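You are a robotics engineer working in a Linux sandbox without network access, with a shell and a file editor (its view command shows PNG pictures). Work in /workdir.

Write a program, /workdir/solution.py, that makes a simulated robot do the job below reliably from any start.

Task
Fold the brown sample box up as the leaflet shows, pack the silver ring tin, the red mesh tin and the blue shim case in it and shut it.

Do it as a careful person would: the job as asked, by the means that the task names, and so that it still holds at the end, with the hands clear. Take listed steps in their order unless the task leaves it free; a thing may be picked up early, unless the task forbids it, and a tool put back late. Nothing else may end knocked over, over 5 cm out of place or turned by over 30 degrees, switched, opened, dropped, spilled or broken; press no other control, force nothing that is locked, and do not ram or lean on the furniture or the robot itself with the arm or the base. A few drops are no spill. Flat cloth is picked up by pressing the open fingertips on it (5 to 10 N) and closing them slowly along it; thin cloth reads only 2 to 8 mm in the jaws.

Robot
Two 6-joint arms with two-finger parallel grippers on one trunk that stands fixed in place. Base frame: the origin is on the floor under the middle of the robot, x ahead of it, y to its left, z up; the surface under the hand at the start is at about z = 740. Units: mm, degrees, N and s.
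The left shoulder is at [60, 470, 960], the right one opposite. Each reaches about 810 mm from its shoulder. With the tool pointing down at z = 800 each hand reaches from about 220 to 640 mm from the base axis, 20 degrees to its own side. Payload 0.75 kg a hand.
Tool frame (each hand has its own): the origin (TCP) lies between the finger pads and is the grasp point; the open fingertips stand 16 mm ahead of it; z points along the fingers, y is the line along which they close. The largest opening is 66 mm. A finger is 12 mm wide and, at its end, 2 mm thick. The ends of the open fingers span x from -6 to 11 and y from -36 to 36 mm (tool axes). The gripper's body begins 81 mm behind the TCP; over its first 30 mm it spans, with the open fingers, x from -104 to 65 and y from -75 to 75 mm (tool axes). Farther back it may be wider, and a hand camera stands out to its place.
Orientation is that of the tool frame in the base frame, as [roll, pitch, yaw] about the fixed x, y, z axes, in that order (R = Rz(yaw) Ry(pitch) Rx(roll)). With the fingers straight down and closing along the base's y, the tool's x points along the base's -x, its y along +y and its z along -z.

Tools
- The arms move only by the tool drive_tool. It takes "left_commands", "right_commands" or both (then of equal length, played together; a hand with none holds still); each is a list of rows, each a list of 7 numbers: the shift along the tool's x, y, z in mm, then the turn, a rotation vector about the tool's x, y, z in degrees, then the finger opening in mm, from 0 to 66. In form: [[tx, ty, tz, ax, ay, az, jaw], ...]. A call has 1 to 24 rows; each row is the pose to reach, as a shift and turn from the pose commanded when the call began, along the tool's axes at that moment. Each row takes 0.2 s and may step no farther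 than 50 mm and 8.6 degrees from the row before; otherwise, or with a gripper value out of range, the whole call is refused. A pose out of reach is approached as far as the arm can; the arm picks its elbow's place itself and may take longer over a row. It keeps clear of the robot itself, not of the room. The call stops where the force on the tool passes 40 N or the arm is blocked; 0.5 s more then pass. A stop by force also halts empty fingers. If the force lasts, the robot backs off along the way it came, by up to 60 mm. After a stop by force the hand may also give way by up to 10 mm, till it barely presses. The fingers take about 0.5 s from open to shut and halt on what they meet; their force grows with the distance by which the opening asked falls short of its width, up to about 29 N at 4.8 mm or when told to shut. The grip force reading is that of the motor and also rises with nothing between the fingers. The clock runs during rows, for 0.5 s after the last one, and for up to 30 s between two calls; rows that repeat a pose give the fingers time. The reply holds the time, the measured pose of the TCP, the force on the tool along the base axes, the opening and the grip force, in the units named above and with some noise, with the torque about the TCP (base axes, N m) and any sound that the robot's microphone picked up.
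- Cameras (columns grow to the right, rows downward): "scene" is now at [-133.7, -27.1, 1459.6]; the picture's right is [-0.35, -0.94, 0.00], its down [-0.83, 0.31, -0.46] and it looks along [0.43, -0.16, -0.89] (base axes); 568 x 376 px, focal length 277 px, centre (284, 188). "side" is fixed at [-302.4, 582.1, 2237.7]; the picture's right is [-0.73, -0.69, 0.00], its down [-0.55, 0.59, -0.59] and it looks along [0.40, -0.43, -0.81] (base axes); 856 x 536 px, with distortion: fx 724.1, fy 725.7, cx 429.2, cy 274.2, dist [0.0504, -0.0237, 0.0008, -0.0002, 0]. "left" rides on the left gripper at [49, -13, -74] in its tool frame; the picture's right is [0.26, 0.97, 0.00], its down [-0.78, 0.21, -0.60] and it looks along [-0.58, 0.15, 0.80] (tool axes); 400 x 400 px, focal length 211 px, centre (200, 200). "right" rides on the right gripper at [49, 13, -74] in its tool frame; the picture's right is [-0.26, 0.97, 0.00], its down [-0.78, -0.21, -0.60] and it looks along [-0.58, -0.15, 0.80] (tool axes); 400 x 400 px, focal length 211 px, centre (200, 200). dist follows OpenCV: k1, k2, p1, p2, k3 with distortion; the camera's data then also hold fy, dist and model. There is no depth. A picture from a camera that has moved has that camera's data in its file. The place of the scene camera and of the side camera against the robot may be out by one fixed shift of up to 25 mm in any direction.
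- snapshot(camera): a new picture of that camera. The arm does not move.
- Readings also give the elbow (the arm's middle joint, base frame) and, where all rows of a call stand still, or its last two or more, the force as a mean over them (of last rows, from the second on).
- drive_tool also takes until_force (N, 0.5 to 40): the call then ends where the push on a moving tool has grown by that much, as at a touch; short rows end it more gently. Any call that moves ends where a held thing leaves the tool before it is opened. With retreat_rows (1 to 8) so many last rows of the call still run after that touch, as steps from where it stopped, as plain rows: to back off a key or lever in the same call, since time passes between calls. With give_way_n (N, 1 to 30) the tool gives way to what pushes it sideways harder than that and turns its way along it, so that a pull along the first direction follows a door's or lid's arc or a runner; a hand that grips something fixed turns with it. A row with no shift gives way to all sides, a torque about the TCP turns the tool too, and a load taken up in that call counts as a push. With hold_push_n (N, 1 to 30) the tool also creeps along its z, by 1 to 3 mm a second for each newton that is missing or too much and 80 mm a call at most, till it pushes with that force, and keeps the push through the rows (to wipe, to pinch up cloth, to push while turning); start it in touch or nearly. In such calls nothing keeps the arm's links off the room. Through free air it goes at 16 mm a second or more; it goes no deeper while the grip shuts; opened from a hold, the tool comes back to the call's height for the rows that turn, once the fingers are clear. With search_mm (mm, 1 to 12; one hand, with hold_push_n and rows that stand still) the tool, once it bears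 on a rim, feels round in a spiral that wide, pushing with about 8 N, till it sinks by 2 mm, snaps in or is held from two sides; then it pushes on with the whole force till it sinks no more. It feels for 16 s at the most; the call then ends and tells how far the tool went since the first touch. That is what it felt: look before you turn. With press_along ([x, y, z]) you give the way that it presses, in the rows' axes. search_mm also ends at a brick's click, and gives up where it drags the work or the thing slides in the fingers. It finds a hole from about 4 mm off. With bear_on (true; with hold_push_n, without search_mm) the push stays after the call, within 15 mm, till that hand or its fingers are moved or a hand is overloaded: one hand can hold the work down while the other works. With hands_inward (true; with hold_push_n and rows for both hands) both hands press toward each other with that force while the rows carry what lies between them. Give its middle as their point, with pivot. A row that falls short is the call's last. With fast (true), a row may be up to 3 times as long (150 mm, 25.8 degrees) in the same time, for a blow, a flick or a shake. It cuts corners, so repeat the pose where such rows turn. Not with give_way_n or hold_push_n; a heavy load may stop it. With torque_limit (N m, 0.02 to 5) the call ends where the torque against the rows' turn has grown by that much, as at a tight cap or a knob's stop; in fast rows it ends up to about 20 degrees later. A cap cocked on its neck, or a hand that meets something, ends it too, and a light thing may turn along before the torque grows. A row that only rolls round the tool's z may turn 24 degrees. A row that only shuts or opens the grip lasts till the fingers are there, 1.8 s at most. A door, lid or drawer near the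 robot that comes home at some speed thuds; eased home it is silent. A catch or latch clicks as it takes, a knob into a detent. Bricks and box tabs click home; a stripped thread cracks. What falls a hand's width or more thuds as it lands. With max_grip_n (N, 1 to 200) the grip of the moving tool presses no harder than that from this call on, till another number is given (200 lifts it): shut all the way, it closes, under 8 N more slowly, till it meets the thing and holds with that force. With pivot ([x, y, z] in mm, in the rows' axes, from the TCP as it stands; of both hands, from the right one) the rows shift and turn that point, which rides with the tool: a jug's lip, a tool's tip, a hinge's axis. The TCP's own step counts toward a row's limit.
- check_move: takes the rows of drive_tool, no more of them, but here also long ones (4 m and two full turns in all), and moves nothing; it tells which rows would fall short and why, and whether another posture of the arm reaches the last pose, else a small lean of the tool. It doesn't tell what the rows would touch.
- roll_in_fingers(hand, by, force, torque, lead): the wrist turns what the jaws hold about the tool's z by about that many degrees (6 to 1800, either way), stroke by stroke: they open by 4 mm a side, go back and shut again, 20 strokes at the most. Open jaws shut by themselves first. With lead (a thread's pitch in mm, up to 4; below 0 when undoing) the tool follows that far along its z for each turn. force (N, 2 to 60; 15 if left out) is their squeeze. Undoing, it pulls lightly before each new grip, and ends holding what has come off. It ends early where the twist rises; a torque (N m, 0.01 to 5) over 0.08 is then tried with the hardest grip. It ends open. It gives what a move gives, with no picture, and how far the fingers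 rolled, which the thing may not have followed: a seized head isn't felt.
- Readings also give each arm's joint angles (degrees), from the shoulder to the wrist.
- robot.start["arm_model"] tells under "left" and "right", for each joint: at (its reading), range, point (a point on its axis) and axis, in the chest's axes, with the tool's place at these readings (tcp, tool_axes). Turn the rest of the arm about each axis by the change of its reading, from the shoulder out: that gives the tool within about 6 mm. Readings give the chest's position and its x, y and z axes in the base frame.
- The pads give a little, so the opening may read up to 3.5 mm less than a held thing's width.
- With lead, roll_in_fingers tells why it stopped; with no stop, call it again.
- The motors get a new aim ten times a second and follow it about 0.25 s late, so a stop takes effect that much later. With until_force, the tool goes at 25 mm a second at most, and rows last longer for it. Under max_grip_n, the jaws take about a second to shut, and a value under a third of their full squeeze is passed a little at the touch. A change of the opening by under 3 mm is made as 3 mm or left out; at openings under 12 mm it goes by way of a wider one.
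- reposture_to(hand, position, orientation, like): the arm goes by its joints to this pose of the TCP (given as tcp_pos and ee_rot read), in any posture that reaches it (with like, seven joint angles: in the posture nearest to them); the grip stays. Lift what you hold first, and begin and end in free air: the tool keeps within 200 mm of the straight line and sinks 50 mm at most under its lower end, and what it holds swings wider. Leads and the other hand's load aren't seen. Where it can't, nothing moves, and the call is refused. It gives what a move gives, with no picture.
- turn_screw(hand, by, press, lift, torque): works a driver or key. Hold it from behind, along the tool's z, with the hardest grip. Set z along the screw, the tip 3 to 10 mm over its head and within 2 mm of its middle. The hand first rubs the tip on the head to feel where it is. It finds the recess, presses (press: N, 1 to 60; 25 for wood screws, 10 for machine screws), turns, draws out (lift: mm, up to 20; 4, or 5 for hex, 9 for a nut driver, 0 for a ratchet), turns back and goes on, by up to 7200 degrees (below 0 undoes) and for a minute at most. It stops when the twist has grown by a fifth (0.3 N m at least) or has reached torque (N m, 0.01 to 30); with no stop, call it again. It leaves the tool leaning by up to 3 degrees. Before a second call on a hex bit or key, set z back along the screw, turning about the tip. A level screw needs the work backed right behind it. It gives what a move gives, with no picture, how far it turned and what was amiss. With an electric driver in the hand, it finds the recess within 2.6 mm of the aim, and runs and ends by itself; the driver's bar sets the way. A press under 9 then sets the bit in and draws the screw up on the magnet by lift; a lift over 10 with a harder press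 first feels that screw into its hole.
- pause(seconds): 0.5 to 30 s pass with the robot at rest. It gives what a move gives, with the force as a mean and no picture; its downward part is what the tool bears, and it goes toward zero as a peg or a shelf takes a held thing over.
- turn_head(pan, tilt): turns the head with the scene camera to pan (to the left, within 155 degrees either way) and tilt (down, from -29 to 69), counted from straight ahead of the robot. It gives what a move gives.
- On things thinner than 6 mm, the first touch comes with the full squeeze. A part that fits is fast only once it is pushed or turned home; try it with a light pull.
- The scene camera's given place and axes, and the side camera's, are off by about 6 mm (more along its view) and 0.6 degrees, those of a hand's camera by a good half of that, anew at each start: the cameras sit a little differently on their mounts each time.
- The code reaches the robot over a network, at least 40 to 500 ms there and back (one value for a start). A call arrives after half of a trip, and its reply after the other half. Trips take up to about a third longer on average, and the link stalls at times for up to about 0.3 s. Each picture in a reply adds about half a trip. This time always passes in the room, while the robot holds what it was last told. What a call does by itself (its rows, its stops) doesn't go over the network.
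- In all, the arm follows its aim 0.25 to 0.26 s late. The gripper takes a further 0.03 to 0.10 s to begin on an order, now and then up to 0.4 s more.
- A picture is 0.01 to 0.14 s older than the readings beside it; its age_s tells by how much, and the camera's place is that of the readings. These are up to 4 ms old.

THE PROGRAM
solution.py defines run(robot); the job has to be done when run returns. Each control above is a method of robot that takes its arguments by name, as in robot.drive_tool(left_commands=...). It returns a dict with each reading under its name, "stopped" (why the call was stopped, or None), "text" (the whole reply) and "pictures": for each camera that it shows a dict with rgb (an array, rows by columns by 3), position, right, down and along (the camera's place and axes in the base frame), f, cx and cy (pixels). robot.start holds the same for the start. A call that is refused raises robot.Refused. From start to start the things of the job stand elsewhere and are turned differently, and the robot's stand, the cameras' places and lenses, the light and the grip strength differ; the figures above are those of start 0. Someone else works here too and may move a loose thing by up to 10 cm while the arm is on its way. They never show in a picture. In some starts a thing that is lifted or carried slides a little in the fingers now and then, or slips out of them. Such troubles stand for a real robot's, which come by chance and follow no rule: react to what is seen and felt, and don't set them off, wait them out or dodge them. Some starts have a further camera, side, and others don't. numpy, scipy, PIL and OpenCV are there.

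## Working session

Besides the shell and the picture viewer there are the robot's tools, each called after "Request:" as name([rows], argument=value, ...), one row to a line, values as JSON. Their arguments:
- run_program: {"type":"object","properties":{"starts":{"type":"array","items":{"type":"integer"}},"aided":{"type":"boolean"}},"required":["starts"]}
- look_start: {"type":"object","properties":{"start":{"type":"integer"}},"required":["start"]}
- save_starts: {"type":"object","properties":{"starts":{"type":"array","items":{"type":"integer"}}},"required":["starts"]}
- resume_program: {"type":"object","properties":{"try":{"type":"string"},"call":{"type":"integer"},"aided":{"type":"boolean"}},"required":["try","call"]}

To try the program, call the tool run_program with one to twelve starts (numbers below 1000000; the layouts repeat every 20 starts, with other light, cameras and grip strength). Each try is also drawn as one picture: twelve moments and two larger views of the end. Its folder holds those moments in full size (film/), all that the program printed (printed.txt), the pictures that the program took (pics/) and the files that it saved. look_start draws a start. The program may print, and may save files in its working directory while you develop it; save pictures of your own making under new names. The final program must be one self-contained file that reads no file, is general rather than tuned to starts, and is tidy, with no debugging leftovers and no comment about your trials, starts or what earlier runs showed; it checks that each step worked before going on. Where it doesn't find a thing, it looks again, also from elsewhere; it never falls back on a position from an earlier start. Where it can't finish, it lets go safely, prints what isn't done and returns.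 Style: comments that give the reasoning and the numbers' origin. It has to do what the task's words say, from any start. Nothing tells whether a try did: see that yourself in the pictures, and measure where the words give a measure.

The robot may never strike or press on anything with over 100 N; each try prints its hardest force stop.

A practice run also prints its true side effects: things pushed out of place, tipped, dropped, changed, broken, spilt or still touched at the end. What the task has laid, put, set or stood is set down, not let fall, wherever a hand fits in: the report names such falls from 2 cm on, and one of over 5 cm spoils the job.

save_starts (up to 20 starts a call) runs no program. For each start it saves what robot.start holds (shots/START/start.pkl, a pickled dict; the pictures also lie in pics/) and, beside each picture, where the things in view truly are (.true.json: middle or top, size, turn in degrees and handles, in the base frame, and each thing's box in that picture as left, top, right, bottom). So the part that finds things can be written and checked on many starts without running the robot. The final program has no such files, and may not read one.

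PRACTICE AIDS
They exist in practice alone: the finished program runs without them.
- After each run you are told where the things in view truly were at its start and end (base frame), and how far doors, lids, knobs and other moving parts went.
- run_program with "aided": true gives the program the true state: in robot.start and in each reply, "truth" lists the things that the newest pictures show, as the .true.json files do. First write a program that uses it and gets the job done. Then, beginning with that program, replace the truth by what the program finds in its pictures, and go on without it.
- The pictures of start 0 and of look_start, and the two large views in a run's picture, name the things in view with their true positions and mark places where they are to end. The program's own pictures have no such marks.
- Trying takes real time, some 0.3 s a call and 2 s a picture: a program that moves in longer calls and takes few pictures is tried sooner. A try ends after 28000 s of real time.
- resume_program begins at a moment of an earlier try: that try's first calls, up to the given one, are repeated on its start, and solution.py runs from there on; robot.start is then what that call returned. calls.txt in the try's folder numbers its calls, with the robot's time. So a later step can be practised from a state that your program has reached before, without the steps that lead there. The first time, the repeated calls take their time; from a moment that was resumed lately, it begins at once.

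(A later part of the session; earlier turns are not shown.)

```bash
cd /workdir && cat src/10_geometry.py src/20_arm.py
```

```text
import re
import sys
from contextlib import suppress
from functools import partial
from itertools import product

import cv2
import numpy as np
from scipy.ndimage import map_coordinates
from scipy.spatial import cKDTree
from scipy.spatial.distance import cdist
from scipy.spatial.transform import Rotation


class Trouble(Exception):
    """A step could not be done or did not take."""


class Stopped(Trouble):
    """The robot ended a move early."""


# ---------------------------------------------------------------- geometry

def vec(*values):
    return np.array(values, float)


X, Y, Z = np.eye(3)
NO_FORCE = np.zeros(3)


def unit(v):
    return v / np.linalg.norm(v, axis=-1, keepdims=True)


def cos(degrees):
    return np.cos(np.radians(degrees))


def sin(degrees):
    return np.sin(np.radians(degrees))


def wrap(angle, period=360.0):
    return (angle + period / 2) % period - period / 2


def turn(axis, degrees):
    """Rotation matrix about a unit axis."""
    x, y, z = axis
    k = np.array([[0, -z, y], [z, 0, -x], [-y, x, 0]])
    return np.eye(3) + sin(degrees) * k + (1 - cos(degrees)) * k @ k


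def from_rotvec(degrees):
    return Rotation.from_rotvec(degrees, degrees=True).as_matrix()


def to_rotvec(matrix):
    return Rotation.from_matrix(matrix).as_rotvec(degrees=True)


def heading(v):
    return np.degrees(np.arctan2(v[1], v[0]))


def level(direction):
    """Horizontal unit vector with this heading."""
    return vec(cos(direction), sin(direction), 0)


def tool(yaw, lean=0.0, toward=0.0):
    """Fingers down, the camera looking along heading `yaw`; then the wrist is
    leant over by `lean` toward the heading `toward`."""
    return turn(level(toward + 90), lean) @ turn(Z, yaw) @ np.diag([-1.0, 1.0, -1.0])


def fork_axes(along, across):
    """Tool axes with the fingers pointing `along` and closing as nearly as may be `across`."""
    x = unit(np.cross(across, along))
    return np.stack([x, np.cross(along, x), along], 1)


def gauss_newton(residuals, start, rounds, weights=None):
    """Small least-squares solver; also gives the information matrix."""
    x = np.array(start, float)
    for _ in range(rounds):
        error = residuals(x)
        slope = np.array([(residuals(x + 1e-3 * d) - error) / 1e-3 for d in np.eye(len(x))]).T
        w = np.ones(len(error)) if weights is None else weights(error)
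        information = slope.T @ (slope * w[:, None])
        x -= np.linalg.solve(information, slope.T @ (w * error))
    return x, information


# ---------------------------------------------------------------- the arms

# Link lengths and the upper arm's crank angle, from the robot's arm model.
UPPER_ARM, FOREARM, HAND, CRANK = 305.9, 300.0, 199.8, 11.31
TIP = 16.0          # the fingertips stand this far ahead of the TCP
TIP_X = 3.5         # middle of the 10 mm wide fingertip, along the tool's x
OPEN = 66.0
# The joints are springs with friction. Stiffness (N m/rad), the lag that
# friction causes (degrees) and the sag (degrees per N m of weight) were
# identified from commanded against read joint angles.
STIFFNESS = vec(75, 265, 227, 78, 37, 10.4)
FRICTION_LAG = vec(0.24, 0.62, 0.46, 0.1, 0.08, 0.21)
SAG = vec(0, 0.147, 0.157, 0.3, 0.3, 0)


class Pose:
    """Where a hand is to be: TCP, axes, finger opening and the force it is to exert."""

    def __init__(self, p, axes, jaw=OPEN, force=NO_FORCE):
        self.p, self.axes, self.jaw, self.force = np.array(p, float), axes, jaw, force

    def but(self, shift=NO_FORCE, jaw=None, force=None):
        return Pose(self.p + shift, self.axes, self.jaw if jaw is None else jaw,
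                    self.force if force is None else force)

    def at_height(self, z):
        return self.but(Z * (z - self.p[2]), force=NO_FORCE)

    def tip(self, finger=0):
        return self.p + self.axes @ vec(TIP_X, finger * self.jaw / 2, TIP)


def tip_at(point, axes, jaw=OPEN, finger=0, force=NO_FORCE):
    """Pose that puts a fingertip (+1 or -1 along the tool's y; 0: midway) on a point."""
    return Pose(point - axes @ vec(TIP_X, finger * jaw / 2, TIP), axes, jaw, force)


class Arm:
    """Kinematics, calibration and command bookkeeping of one arm."""

    def __init__(self, name):
        self.name = name
        self.side = 1 if name == "left" else -1
        self.shoulder = vec(60, 470 * self.side, 960)
        self.offset = np.zeros(6)       # true minus read joint angles
        self.mount = np.zeros(6)        # the camera's shift and turn on its mount
        self.going = np.zeros(6)        # which way each joint last moved
        self.trim = np.zeros(6)         # correction learnt from the readings
        self.aim = self.joints = self.commanded = self.read = self.opening = None
        self.pinned = False             # whether the commanded pose is known exactly

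    def forward(self, q):
        """TCP, tool axes and each joint's (point, axis)."""
        waist = turn(Z, q[0])
        elbow = self.shoulder + UPPER_ARM * waist @ vec(sin(q[1] + CRANK), 0, cos(q[1] + CRANK))
        fore = waist @ turn(Y, q[1] + q[2] - 90)
        wrist = elbow + FOREARM * fore[:, 0]
        rolled = fore @ turn(X, q[3])
        hand = rolled @ turn(Y, q[4]) @ turn(X, q[5])
        axes = np.stack([-hand[:, 2], hand[:, 1], hand[:, 0]], 1)
        links = [(self.shoulder, Z), (self.shoulder, waist[:, 1]), (elbow, waist[:, 1]),
                 (wrist, fore[:, 0]), (wrist, rolled[:, 1]), (wrist, hand[:, 0])]
        return wrist + HAND * axes[:, 2], axes, links

    def inverse(self, p, axes):
        w = p - HAND * axes[:, 2] - self.shoulder
        d = min(np.linalg.norm(w), UPPER_ARM + FOREARM - 1e-6)
        rise = np.degrees(np.arctan2(w[2], np.hypot(w[0], w[1])))
        upper, lower = (np.degrees(np.arccos((a * a + d * d - b * b) / (2 * a * d)))
                        for a, b in ((UPPER_ARM, FOREARM), (FOREARM, UPPER_ARM)))
        shoulder, slope = 90 - rise - upper - CRANK, lower - rise
        fore = turn(Z, heading(w)) @ turn(Y, slope)
        z = fore.T @ axes[:, 2]
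        roll, pitch = heading([-z[2], z[1]]), np.degrees(np.arccos(np.clip(z[0], -1, 1)))
        x = (fore @ turn(X, roll) @ turn(Y, pitch)).T @ axes[:, 0]
        return vec(heading(w), shoulder, slope + 90 - shoulder, roll, pitch, heading([-x[2], x[1]]))

    def bulk(self, pose):
        """Points over the hand and the forearm."""
        links = self.forward(self.inverse(pose.p, pose.axes))[2]
        middle = np.linspace(links[2][0], links[3][0], 10)
        return np.vstack([hand_points(pose)] + [middle + 32 * side for side in (X, -X, Y, -Y, Z, -Z)])

    def room(self, pose):
        """Margin to the room. The robot guards its base plate by its own readings, so
        the hand has to keep off that both where it is and where it is read to be."""
        read = Pose(*self.forward(self.reading_for(pose))[:2], pose.jaw)
        return min(room_margin(self.bulk(pose)), plate_margin(hand_points(read)) - 5)

    def weight_torque(self, q):
        """Torque of the links' weight on each joint (N m)."""
        _, axes, links = self.forward(q)
        elbow, wrist = links[2][0], links[3][0]
        masses = ((self.shoulder + 0.7 * (elbow - self.shoulder), 0.8, 2),
                  (elbow + 0.55 * (wrist - elbow), 0.73, 3), (wrist + 120 * axes[:, 2], 0.85, 6))
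        torque = np.zeros(6)
        for centre, kg, borne_by in masses:
            for j, (point, axis) in enumerate(links[:borne_by]):
                lever = (centre - point) / 1000
                torque[j] += 9.81 * kg * (lever[0] * axis[1] - lever[1] * axis[0])
        return torque

    def reading_for(self, pose):
        """The joint readings at which the hand truly has this pose."""
        return self.inverse(pose.p, pose.axes) - self.offset

    def spare(self, pose):
        """Degrees left to the nearest joint limit, stretched elbow or straight wrist."""
        q = self.reading_for(pose)
        return min(68 - q[1], q[2] - 36, 172 - q[2], 150 - abs(q[3]), q[4] - 8, 122 - q[4], 168 - abs(q[5]))

    def true_pose(self, read=None, offset=None):
        read = self.read if read is None else read
        offset = self.offset if offset is None else offset
        p, axes, _ = self.forward(read + offset)
        return Pose(p, axes, self.opening)

    def command_for(self, pose):
        """Next command: leads the aim by the sag, the friction's lag and the spring
        travel that the wanted force needs."""
        q = self.reading_for(pose)
        self.going = np.clip(self.going + (q - self.joints) / 0.15, -1, 1)
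        self.trim = self.trim * np.exp(-np.abs(q - self.joints).max() / 12)
        self.joints = q
        tip = pose.tip()
        push = [np.cross(axis, tip - point) @ pose.force / 1000 for point, axis in self.forward(q)[2]]
        lead = -SAG * self.weight_torque(q) + FRICTION_LAG * self.going + np.degrees(push / STIFFNESS)
        return self.forward(q + lead + self.trim)[:2]

    def between(self, start, end, step):
        """Evenly spaced poses on the straight way to `end`, within the limits of a row."""
        spin = to_rotvec(start.axes.T @ end.axes)
        swing = np.abs(self.reading_for(end) - self.reading_for(start)).max()
        count = 1 + int(max(np.linalg.norm(end.p - start.p) / step, np.linalg.norm(spin) / 6.5, swing / 12,
                            np.linalg.norm(end.force - start.force) / 3))
        return [Pose(start.p + (end.p - start.p) * f, start.axes @ from_rotvec(spin * f), end.jaw,
                     start.force + (end.force - start.force) * f) for f in np.arange(1, count + 1) / count]

    def swing(self, start, end):
        """Poses along the way by the joints, which never winds the wrist the wrong way round."""
        a, b = (self.inverse(pose.p, pose.axes) for pose in (start, end))
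        count = 1 + int(max(np.abs(b - a).max() / 5, np.linalg.norm(end.p - start.p) / 30))
        return [Pose(*self.forward(a + (b - a) * f)[:2], end.jaw) for f in np.arange(1, count + 1) / count]

    def camera(self, pose=None, mount=None):
        """The hand camera for a true tool pose; its nominal mount is the task's."""
        pose = self.true_pose() if pose is None else pose
        mount = self.mount if mount is None else mount
        s = self.side
        axes = np.array([[0.2562 * s, -0.7757, -0.5769], [0.9666, 0.2056 * s, 0.1526 * s], [0, -0.5968, 0.8024]])
        return Camera(pose.p + pose.axes @ (vec(48.7, -12.8 * s, -73.8) + mount[:3]),
                      pose.axes @ from_rotvec(mount[3:]) @ axes)


def finger_points(pose, fingers=(1, -1)):
    """Points along the four edges of the tapering fingers, which toe in by 5 degrees."""
    back = np.r_[0:40:2.0, 40:85:8.0]
    edges = [np.stack([x + flare * back, s * (pose.jaw / 2 + y + taper * back), TIP - back], 1)
             for s in fingers for x, flare in ((-1.6, -0.34), (8.5, 0.2)) for y, taper in ((0, 0.09), (2, 0.38))]
    return pose.p + np.vstack(edges) @ pose.axes.T


# Rail, the bracket on one side of it, the camera on the other, and the wrist (tool axes).
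BODY = np.vstack([np.stack(np.meshgrid(*[np.linspace(a, b, 2 + int((b - a) / 18)) for a, b in block]), -1).reshape(-1, 3)
                  for block in (((-35, 30), (-75, 75), (-115, -81)), ((-104, -35), (-25, 25), (-135, -81)),
                                ((35, 65), (-28, 28), (-100, -70)), ((-35, 35), (-35, 35), (-225, -115)))])


def hand_points(pose):
    return np.vstack([finger_points(pose), pose.p + BODY @ pose.axes.T])


def gap(points, others):
    return cKDTree(points).query(others)[0].min()


def clearance(tree, points):
    return tree.query(points, distance_upper_bound=60)[0].min()


def plate_margin(points):
    """How far these points keep off the robot's own base plate, which overhangs the bench."""
    return np.maximum(points[:, 0] - 178, points[:, 2] - 845).min()


def room_margin(points):
    """How far these points keep off the plate, the higher cart at the bench's left end,
    the wall, and the corner where the leaflet leans."""
    x, y, z = points.T
    cart = np.max([243 - y, z - 815, 285 - x], 0)
    foot = x - 0.3 * (z - TABLE)
    leaflet = np.max([y + 290, 0.9 * (y + 540 - 0.5 * foot), 405 - foot, z - 1005], 0)
    return min(plate_margin(points), np.min([cart, leaflet, 740 - x]))


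class Rig:
    """Both arms on the robot: turns true poses into drive_tool rows."""

    def __init__(self, robot):
        self.robot = robot
        self.left, self.right = self.arms = Arm("left"), Arm("right")
        self.clicks = 0
        self.take(robot.start)
        for arm in self.arms:
            self.restart(arm)

    def take(self, reply):
        self.reply = reply
        self.clicks += (reply.get("heard") or "").count("click")
        for arm in self.arms:
            axes = Rotation.from_euler("xyz", reply[arm.name + "_ee_rot"], degrees=True).as_matrix()
            arm.read = arm.inverse(vec(*reply[arm.name + "_tcp_pos"]), axes)
            arm.opening = reply[arm.name + "_opening"]

    def restart(self, arm):
        """After a stop both arms go slack where they are: each is then commanded to its
        measured pose, plus the lead that keeps it from sagging."""
        jaw = arm.opening if arm.aim is None else arm.aim.jaw
        arm.aim, arm.pinned = arm.true_pose().but(jaw=min(jaw, OPEN)), False
        arm.joints, arm.commanded = arm.read, arm.forward(arm.read - SAG * arm.weight_torque(arm.read))[:2]

    def pin(self, arm, pose):
        """Go to a pose given outright, so that the commanded pose is known exactly."""
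        p, axes = arm.command_for(pose)
        angles = Rotation.from_matrix(axes).as_euler("xyz", degrees=True)
        with suppress(self.robot.Refused):
            self.take(self.robot.reposture_to(hand=arm.name, position=p.tolist(), orientation=angles.tolist(),
                                              like=self.reply[arm.name + "_joint angles"]))
            arm.aim, arm.commanded, arm.pinned = pose.but(jaw=arm.aim.jaw), (p, axes), True

    def play(self, paths, resumes=5, **options):
        """Play one pose a row, for one or both arms. The robot also stops when card that it
        took to be held slides between the fingers; up to `resumes` times the move then goes on."""
        for arm, path in paths.items():
            if min(map(arm.spare, path)) < min(-4, arm.spare(arm.aim) - 2):
                raise Trouble(f"a pose is out of the {arm.name} arm's reach")
        length = max(map(len, paths.values()))
        paths = {arm: path + path[-1:] * (length - len(path)) for arm, path in paths.items()}
        for first in range(0, length, 24):
            before = {arm: dict(vars(arm)) for arm in paths}
            rows = {arm.name + "_commands": self.rows(arm, path[first:first + 24]) for arm, path in paths.items()}
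            try:
                self.take(self.robot.drive_tool(**rows, **options))
            except self.robot.Refused as refusal:
                for arm, state in before.items():
                    vars(arm).update(state)
                raise Trouble(f"the robot refused a move: {refusal}") from refusal
            for arm in paths:
                if f"{arm.name} hand out of reach" in self.reply["text"]:
                    self.restart(arm)
            if self.reply["stopped"]:
                waiting = {arm: arm.aim for arm in self.arms if arm not in paths}
                for arm in self.arms:
                    self.restart(arm)
                slid = re.search(r"row (\d+).*left the tool", self.reply["stopped"])
                if not (slid and resumes):
                    raise Stopped(self.reply["stopped"])
                for arm, pose in waiting.items():
                    self.move(arm, pose)
                k = min(first + int(slid[1]), length) - 1
                return self.play({arm: arm.between(arm.aim, path[k], 10) + path[k + 1:] for arm, path in paths.items()},
                                 resumes - 1, **options)

    @staticmethod
    def rows(arm, path):
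        rows, (p0, axes0) = [], arm.commanded
        for arm.aim in path:
            p, axes = arm.commanded = arm.command_for(arm.aim)
            rows.append([*(axes0.T @ (p - p0)).tolist(), *to_rotvec(axes0.T @ axes).tolist(),
                         float(np.clip(arm.aim.jaw, 0, OPEN))])
        return rows

    @staticmethod
    def line(arm, poses, step, start=None):
        path, last = [], start or arm.aim
        for pose in poses:
            path += arm.between(last, pose, step)
            last = pose
        return path

    def move(self, arm, *poses, step=25.0, **options):
        """Straight moves through these poses, `step` mm a row."""
        self.play({arm: self.line(arm, poses, step)}, **options)

    def settle(self, arm, tolerance=1.2):
        """In free air: correct the command if the readings show the hand off its aim. A joint
        that fell short is led farther; one that ran past is turned round against its friction."""
        for _ in range(2):
            if np.linalg.norm(arm.true_pose().tip() - arm.aim.but(jaw=arm.opening).tip()) < tolerance:
                return
            error = arm.joints - arm.read
            error[np.abs(error) < 0.1] = 0
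            arm.trim = arm.trim + np.where(error * arm.going > 0, 0.7 * error, 0) * (1, 1, 1, 0.4, 1, 0.4)
            arm.going = np.where(error != 0, np.sign(error), arm.going)
            self.play({arm: [arm.aim] * 2})

    def home_in(self, arm, tolerance=1.5):
        """Against a springy load: lead the joints by what they fall short of their aim."""
        for _ in range(2):
            if np.linalg.norm(arm.true_pose().tip() - arm.aim.but(jaw=arm.opening).tip()) < tolerance:
                return
            arm.trim = arm.trim + np.clip(0.8 * (arm.joints - arm.read), -1, 1) * (1, 1, 1, 0.4, 1, 0)
            self.play({arm: [arm.aim] * 2})

    def lean_in(self, arm, way, tolerance=2.0):
        """Push a little harder, and again, for as long as the hand falls short along `way`."""
        for _ in range(6):
            short = arm.aim.but(jaw=arm.opening).tip() - arm.true_pose().tip()
            if short @ way < tolerance:
                return
            self.play({arm: [arm.aim.but(force=arm.aim.force + 1.2 * unit(short))] * 2})

    def pause(self, seconds):
        self.take(self.robot.pause(seconds=seconds))

    def picture(self, arm):
        shot = self.robot.snapshot(camera=arm.name)["pictures"][arm.name]
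        camera = arm.camera()
        camera.lens = shot["f"], shot["cx"], shot["cy"]
        return Picture(shot["rgb"], camera, [each.true_pose() for each in self.arms])

    def overview(self):
        shot = self.robot.snapshot(camera="scene")["pictures"]["scene"]
        axes = np.stack([shot["right"], shot["down"], shot["along"]], 1)
        return Picture(shot["rgb"], Camera(vec(*shot["position"]), axes, (shot["f"], shot["cx"], shot["cy"])))
```

```bash
cd /workdir && cat src/60_job.py src/62_items.py
```

```text
# ---------------------------------------------------------------- the job

CRUISE = TABLE + 130        # TCP height that clears the box's walls and the items
FOLDING_PLACE = vec(394, -47, -1)
FRONT_PLACE = vec(443, -42, 19)
FLAP_PLACE = vec(315, -180, 50)
LID_PLACE = vec(304, -10, 10)
LEFT_SIDINGS = vec(248, 156, 90), vec(330, 153, 0)
RIGHT_SIDINGS = vec(280, -370, 0), vec(270, -440, 0)
SETTING_TIME = 9
FOLD_JAW = 40.0
EDGE_PUSH = 14.0


class Job:
    def __init__(self, robot):
        self.rig = Rig(robot)
        self.left, self.right = self.rig.arms
        self.box = None
        self.ring = Item("silver ring tin", "blue", 54, 54, (15, 20), (-13, 48))
        self.mesh = Item("red mesh tin", "red", 46, 46, (20, 23), (-16, -51))
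        self.case = Item("blue shim case", "blue", 40, 60, ((15.5, 25), (19.5, 29.5)), (30, -7))
        self.items = self.ring, self.mesh, self.case

    # ---- getting about

    def other(self, arm):
        return self.left if arm is self.right else self.right

    @staticmethod
    def home(arm):
        """Beside the work, out of the other hand's and the head camera's way."""
        return Pose(vec(290, 250, 930), tool(-45)) if arm.side > 0 else Pose(vec(265, -340, 930), tool(30))

    def travel(self, arm, pose, height=CRUISE, step=25.0):
        """Up, across and down to a pose. If that way comes near the box, the room or the
        other hand, it is taken higher or its middle is pushed aside."""
        other = self.other(arm)
        busy, things = cKDTree(other.bulk(other.aim)), cKDTree(self.obstacles())

        def crowding(p):
            bulk = arm.bulk(p)
            return max(0, 8 - min(arm.room(p), clearance(busy, bulk) - 20, clearance(things, bulk) - 12,
                                  10 + arm.spare(p))) ** 2
        best = (np.inf, None)
        for detour, (aside, more) in enumerate(product(range(5), (0, 45, 90))):
            start, over = (p if p.p[2] >= height + more else p.at_height(height + more) for p in (arm.aim, pose))
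            across = arm.swing(start, over)
            if aside:
                middle = across[len(across) // 2]
                middle = middle.but((-60 * X, 50 * Y * arm.side, vec(330, -170, middle.p[2]) - middle.p,
                                     vec(-60, 90 * arm.side, 30))[aside - 1])
                across = arm.swing(start, middle) + arm.swing(middle, over)
            up = arm.between(arm.aim, start, 25) if start is not arm.aim else []
            down = arm.between(over, pose, step)
            # Near its ends a way may have to be tight, so only what lies between them is weighed.
            cost = 25 * detour + sum(map(crowding, up[1:] + across + arm.between(over, pose, 25)[:-2]))
            best = min(best, (cost, up + self.rig.line(arm, across, 40, start) + down), key=lambda b: b[0])
            if best[0] <= 25 * (detour + 1):
                break
        if detour: note("travel", sys._getframe(1).f_code.co_name, detour, best[0])
        self.rig.play({arm: best[1] + [pose]})

    def go_home(self, arm):
        if np.linalg.norm(arm.aim.p - self.home(arm).p) > 1:
            self.travel(arm, self.home(arm))
        if not arm.pinned:
            self.rig.pin(arm, self.home(arm))

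    def back_off(self):
        """Ease off, let go, draw the fingers back the way they point and go home."""
        for arm in (self.right, self.left):
            if arm.aim.p[2] < CRUISE + 50:
                loose = arm.aim.but(jaw=min(arm.opening + 12, OPEN), force=NO_FORCE)
                back = max((loose.but(-50 * loose.axes[:, 2]), loose.but(50 * Z)), key=lambda p: min(arm.spare(p), 0))
                with suppress(Trouble):
                    self.rig.move(arm, arm.aim.but(force=NO_FORCE), loose, loose, loose, back, step=8)
        for arm in (self.right, self.left):
            with suppress(Trouble):
                self.go_home(arm)

    def persist(self, step, *arguments, tries=4):
        """Do a step. Each step begins by looking, so after a mishap it can simply begin again."""
        for left in reversed(range(tries)):
            try:
                return step(*arguments)
            except Trouble as trouble:
                print(f"{step.__name__}: {trouble}")
                note("TROUBLE", step.__name__, trouble, ang())
                self.back_off()
                if not left:
                    raise

    def choose(self, arm, options, make_path, work=None):
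        """The first option whose path is comfortably in reach and keeps the hand's body off the
        bench, the things, the room and the other hand (where it is, or at the poses of its
        coming `work`); failing that, the best one."""
        other, things = self.other(arm), cKDTree(self.obstacles())
        busy = cKDTree(np.vstack([other.bulk(pose) for pose in work or [other.aim]]))

        def margins(pose):
            body, bulk = pose.p + BODY @ pose.axes.T, arm.bulk(pose)
            return (body[:, 2].min() - TABLE - 12, clearance(things, body) - 8, clearance(busy, bulk) - 20,
                    arm.room(pose) + 3)
        best = (-7, None, None)
        for option in options:
            path = make_path(*option)
            if not path:
                continue
            whole = path + [pose.at_height(max(CRUISE, pose.p[2])) for pose in (path[0], path[-1])]
            rolls = np.array([arm.reading_for(pose)[5] for pose in whole])
            margin = min(3 * (min(map(arm.spare, whole)) - 1), (170 - np.abs(rolls).max()) / 2.5)
            debug(option, margin, path, margins)
            if margin > best[0] and np.ptp(rolls) < 240:
                margin = min(margin, np.min([margins(pose) for pose in path[::-3] + path[:1]]))
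                best = max(best, (margin, option, path), key=lambda b: b[0])
                if margin > 12:
                    break
        if best[0] < 12: note("choose", sys._getframe(1).f_code.co_name, best[0], [o for o in best[1] or [] if np.ndim(o) == 0])
        if best[2] is None:
            raise Trouble(f"the {arm.name} hand has no room to work")
        return best[1:]

    @staticmethod
    def viewpoint(arm, target, axes, distance):
        """Pose from which the target shows in the half of the picture that the fingers leave free."""
        camera = arm.camera(Pose(np.zeros(3), axes))
        return Pose(target - camera.position - distance * unit(camera.axes @ vec(0, -0.4, 1)), axes)

    # ---- finding the blank and calibrating on it

    def get_ready(self):
        for arm in self.rig.arms:
            self.rig.pin(arm, self.home(arm))
            self.go_home(arm)
        self.rig.take(self.rig.robot.turn_head(pan=-8, tilt=56))

    def spot_blank(self):
        place, match = search_blank(self.rig.overview(), Box(350, -120, 0), 220, np.arange(-75, 76, 3))
        if match < 0.5:
            raise Trouble("the flat box is not to be seen")
        return place

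    def calibration_views(self, arm):
        """Varied views of the blank, the first from high up, that the arm can take."""
        s, middle = arm.side, self.box.point(45, 0)
        toward = heading(arm.shoulder - middle)
        views = []
        for yaw, lean, u, distance in ((90, 10, 45, 310), (60, 30, 100, 230), (10, 25, 20, 230), (120, 20, 0, 220),
                                       (35, 0, -20, 250), (90, 35, -40, 180), (80, 15, 130, 200), (-15, 10, 0, 210)):
            for more in (0, 8, 16, 24):
                pose = self.viewpoint(arm, self.box.point(u, 30 * s), tool(-s * yaw, lean + more, toward), distance)
                if arm.spare(pose) > 4 and arm.room(pose) > 25:
                    views.append(pose)
                    break
        return views

    def calibrate(self):
        rig = self.rig
        self.get_ready()
        first = self.spot_blank()
        self.box, views = Box(*first), []
        for arm in (self.right, self.left):
            poses = self.calibration_views(arm)
            self.travel(arm, poses[0])
            shots = [(rig.picture(arm), arm.opening)]
            rig.move(arm, *[poses[0].but(jaw=34)] * 3)
            arm.mount = fit_mount(arm, shots + [(rig.picture(arm), arm.opening)])
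            for pose in poses:
                self.travel(arm, pose, height=0)
                picture = rig.picture(arm)
                place, reaches = self.box.place, (12, 7, 4, 3)
                if sum(view[0] is arm for view in views) < 2:
                    place, _ = search_blank(picture, self.box, 75, self.box.yaw + np.arange(-15, 16, 3))
                    reaches = (20,) + reaches
                camera, covariance, agreeing = fit_camera(picture, picture.camera, self.box.but(place), reaches)
                if agreeing > 60:
                    views.append((arm, arm.read, place, camera, covariance))
                    self.box.place, misfit = fit_offsets(rig.arms, views, first)
                    for each in rig.arms:
                        each.aim = each.true_pose(each.joints).but(jaw=each.aim.jaw)
                note("view", arm.name, agreeing, camera.position - picture.camera.position, self.box.place)
            self.go_home(arm)
            note(arm.name, arm.offset, arm.mount, misfit)

    # ---- finding, lifting and setting down the items

    def nearer_arm(self, point):
        return self.left if point[1] > -60 else self.right

    def good_view(self, arm, target, distance, slant=0):
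        """A pose, as upright as the reach allows, that shows the target."""
        toward, things = heading(arm.shoulder - target), cKDTree(self.obstacles())

        def view(more, lean, yaw):
            pose = self.viewpoint(arm, target, tool(-arm.side * yaw, lean, toward), distance + more)
            return [pose] if clearance(things, finger_points(pose)) > 25 else None
        return self.choose(arm, product((0, 40, 80), sorted(range(0, 41, 10), key=lambda lean: abs(lean - slant)),
                                        (80, 55, 30)), view)[1][0]

    def look_from(self, arm, target, distance, slant=0):
        self.travel(arm, self.good_view(arm, target, distance, slant))
        return self.rig.picture(arm)

    def survey(self, wanted):
        """Look over the bench from one place after another until the wanted items are found."""
        missing = set(wanted)
        for item in wanted:
            item.place = None
        stops = [(self.left, 350, 80), (self.right, 300, -340), (self.left, 500, 60), (self.left, 270, 130),
                 (self.left, 330, -40), (self.right, 400, -230), (self.right, 240, -440), (self.right, 290, -150)]
        if missing == {self.mesh}:
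            stops.sort(key=lambda stop: stop[0] is self.left)
        for arm, x, y in stops:
            picture = self.look_from(arm, vec(x, y, TABLE), 260)
            for item in list(missing):
                place, score = item.search(picture, (420, -150), (260, 400))
                note("survey", item.name, place, score)
                if score > SEEN:
                    item.place, item.floor = place, TABLE + CARD * self.box.lies_at(place)
                    missing.remove(item)
            self.go_home(arm)
            if not missing:
                return
        raise Trouble("not found: " + ", ".join(item.name for item in missing))

    def obstacles(self, but=None):
        return np.vstack([vec(0, 0, 0)[None]] + ([self.box.points(raised=True)] if self.box else [])
                         + [item.points() for item in self.items if item is not but and item.place is not None])

    @staticmethod
    def grasp_pose(item, place, floor, yaw, lean, jaw):
        """The fingers straddle the item with their lowest corners 4 mm over its foot."""
        axes = tool(yaw, lean, yaw)
        pose = tip_at(vec(*place[:2], floor + 4 + 5 * abs(sin(lean))), axes, jaw)
        return pose.but(level(yaw) * -5 * sin(lean))

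    def grasps(self, arm, item, place, floor, lean, jaw):
        """(cost, yaw) of the ways to hold the item there that are in reach and keep clear."""
        obstacles, ways = cKDTree(self.obstacles(but=item)), []
        for yaw in range(-180, 180, 15) if item.round else (place[2] - 90, place[2] + 90):
            pose = self.grasp_pose(item, place, floor, yaw, lean, jaw)
            spare = min(arm.spare(pose), arm.spare(pose.but(55 * Z)))
            if spare > 2 and arm.room(pose) > 8:
                room = obstacles.query(hand_points(pose))[0].min()
                if room > 3:
                    roll = arm.reading_for(pose)[5]
                    ways.append((3 * max(0, 14 - room) + max(0, 12 - spare) + abs(roll) / 15, yaw, roll))
        return ways

    def planner(self, arm, item, goal, floor):
        """Function that gives, for a place of the item, the lean and the yaws with which to
        take it there and set it down at the goal; None if there is no way."""
        puts = {lean: self.grasps(arm, item, goal, floor, lean, item.width + 7) for lean in range(-40, 21, 10)}

        def plan(place):
            plans = [(abs(lean) / 2 + take[0] + put[0], lean, take[1], put[1]) for lean in puts if puts[lean]
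                     for take in self.grasps(arm, item, place, item.floor, lean, item.wide)
                     for put in puts[lean] if abs(take[2] - put[2]) < 120]
            return min(plans)[1:] if plans else None
        return plan if any(puts.values()) else None

    def take(self, arm, item, goal, floor):
        """Grip the item; gives the lean and the yaw with which to set it down, or None if
        it was not where it had been seen."""
        rig, planner = self.rig, self.planner(arm, item, goal, floor)
        if planner is None:
            raise Trouble(f"there is no room to set the {item.name} down")
        for _ in range(4):
            plan = planner(item.place)
            if plan is None:
                self.nudge(arm, item, planner)
            else:
                lean, yaw, put_yaw = plan
                pose = self.grasp_pose(item, item.place, item.floor, yaw, lean, OPEN)
                self.travel(arm, pose.but(48 * Z))
            # The last look comes from just above, as someone may have moved it meanwhile.
            place, score = item.search(rig.picture(arm), item.place[:2], (45, 45), item.floor)
            note("hover", item.name, plan, place - item.place, score)
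            if score < SEEN:
                return None
            still = np.hypot(*(place - item.place)[:2]) < 12 and abs(wrap(place[2] - item.place[2], 180)) < 10
            if plan and still:
                yaw, item.place = yaw + wrap(place[2] - item.place[2], 180), place
                break
            item.place = place
        else:
            return None
        pose = self.grasp_pose(item, item.place, item.floor, yaw, lean, item.wide)
        rig.move(arm, pose.but(22 * Z), pose.but(20 * Z), step=10)
        rig.settle(arm, 1.2)
        rig.move(arm, pose, pose, step=6)
        show(arm, "at grasp")
        if arm.true_pose().p[2] > pose.p[2] + 6:
            return None
        rig.move(arm, *[pose.but(jaw=0)] * 2, max_grip_n=20)
        show(arm, "gripped")
        return (lean, put_yaw) if abs(arm.opening - item.width) < 5 else None

    def carry(self, arm, item, goal, floor, lean, yaw):
        """Carry the gripped item as low as the way allows and set it down."""
        rig, start = self.rig, arm.aim
        end = self.grasp_pose(item, goal, floor, yaw, lean, 0)
        obstacles = cKDTree(self.obstacles(but=item))
        load = (item.points() - start.p) @ start.axes
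        for lift in (12, 28, 55, 75):
            height = start.p[2] - item.floor + TABLE + lift
            way = arm.between(start.at_height(height), end.at_height(height), 20)
            if all(clearance(obstacles, np.vstack([hand_points(p.but(jaw=item.width)), p.p + load @ p.axes.T])) > 7
                   for p in way):
                break
        try:
            rig.move(arm, start.at_height(height), step=10, resumes=0)
            rig.play({arm: way + way[-1:]}, resumes=0)
        finally:
            # If it slips out, it has to be sought under the hand.
            hand = arm.true_pose()
            item.place = vec(*hand.tip()[:2], item.place[2] + heading(hand.axes[:, 1]) - heading(start.axes[:, 1]))
            item.floor = TABLE + CARD * self.box.lies_at(item.place)
        rig.settle(arm, 1.0)
        show(arm, "over goal", lift)
        if lift > 50:
            # The soft arm comes to rest on a wall that is in the way, long before it could crush it.
            rig.move(arm, *[end.but(28 * Z)] * 2, step=6, resumes=0)
            if arm.true_pose().p[2] > arm.aim.p[2] + 7:
                raise Trouble(f"the {item.name} met something on its way down")
        rig.move(arm, end.but(4 * Z), end.but(force=-2 * Z), step=6, resumes=0)
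        show(arm, "down")
        item.place, item.floor = vec(*goal), floor
        loose = end.but(jaw=item.width + 7)
        rig.move(arm, end.but(force=-1 * Z), end, loose, loose, loose, step=6)
        rig.move(arm, loose.but(18 * Z), loose.but(55 * Z), step=8)

    def shift_item(self, item, goal, floor, tolerance):
        """Bring an item to a place, and see that it is there."""
        rig = self.rig
        for _ in range(6):
            arm = self.nearer_arm(item.place)
            self.go_home(self.other(arm))
            try:
                grip = self.take(arm, item, goal, floor)
                if grip:
                    self.carry(arm, item, goal, floor, *grip)
            except Stopped as stop:
                note("stopped", stop)
            self.travel(arm, arm.aim.but(jaw=OPEN).at_height(max(arm.aim.p[2], TABLE + 85)), height=TABLE + 85)
            place, score = item.search(rig.picture(arm), item.place[:2], (60, 60), item.floor)
            note("after", item.name, place - goal, score)
            if score > SEEN:
                item.place = place
                if np.hypot(*(place - goal)[:2]) < tolerance:
                    return
            else:
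                self.go_home(arm)
                self.survey([item])
        raise Trouble(f"the {item.name} could not be set in its place")

    def nudge(self, arm, item, planner):
        """An item that cannot be gripped where it lies is slid, under a fingertip, to the
        nearest place where it can."""
        start, kerbs = item.place, self.box.points(raised=item.floor > TABLE)
        things = cKDTree(np.vstack([self.obstacles(but=item), kerbs]))
        for distance, way in product((20, 45, 70, 100), map(level, range(0, 360, 30))):
            places = np.linspace(start, start + distance * way, 5)
            x, y, _ = places[-1]
            room = [clearance(things, item.points(place)) for place in places]
            if 215 < x < 600 and -450 < y < 180 and min(room[1:]) > min(room[0], 5) and planner(places[-2]) and planner(places[-1]):
                break
        else:
            raise Trouble(f"there is no room to grip the {item.name}")
        tops = [vec(*place[:2], item.floor + THICK) for place in places]
        self.press(arm, self.pressing_pose(arm, [tops], (0, 15, 30, 40, 48)), 4)
        self.rig.move(arm, arm.aim.but(distance * way, force=1.5 * way - 4 * Z), step=8)
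        self.lift_off(arm)
        item.place = places[-1]
        self.travel(arm, self.good_view(arm, item.centre(), 170))

    def clear_bench(self):
        """Set aside the items that lie where the box or the hands round it have to go."""
        self.survey(self.items)
        flat, tray = self.box, self.box.but(**TRAY, **{"left back ear": 90, "right back ear": 90})
        swept = np.vstack([box.but(place).points() for box, a, b in (
            (flat, flat.place, FOLDING_PLACE), (flat, FOLDING_PLACE, FRONT_PLACE), (tray, FRONT_PLACE, FLAP_PLACE),
            (tray, FLAP_PLACE, LID_PLACE)) for place in np.linspace(a, b, 6)[1:]])
        waiting = [item for item in self.items
                   if gap(swept, item.points()) < 25 or (item.place[0] > 285 and item.place[1] > -270)]
        while waiting:
            moves = []
            for item in waiting:
                arm, taken = self.nearer_arm(item.place), np.vstack([self.obstacles(but=item), flat.points()])
                sidings = LEFT_SIDINGS if arm is self.left else RIGHT_SIDINGS
                moves += [(rank, item, spot) for rank, spot in enumerate(sidings if item.round else sidings[::-1])
                          if gap(taken, item.points(spot)) > 14 and self.planner(arm, item, spot, TABLE)]
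            if not moves:
                raise Trouble(f"there is no room to set the {waiting[0].name} aside")
            _, item, spot = min(moves, key=lambda move: move[0])
            self.shift_item(item, spot, TABLE, 15)
            waiting.remove(item)
        for arm in self.rig.arms:
            self.go_home(arm)

    def pack(self, item):
        self.go_home(self.other(self.nearer_arm(item.place)))
        self.measure(self.nearer_arm(item.place), {}, 10, 0, 240, 0)
        self.shift_item(item, vec(*self.box.point(*item.berth)[:2], self.box.yaw), TABLE + CARD, 6)
```

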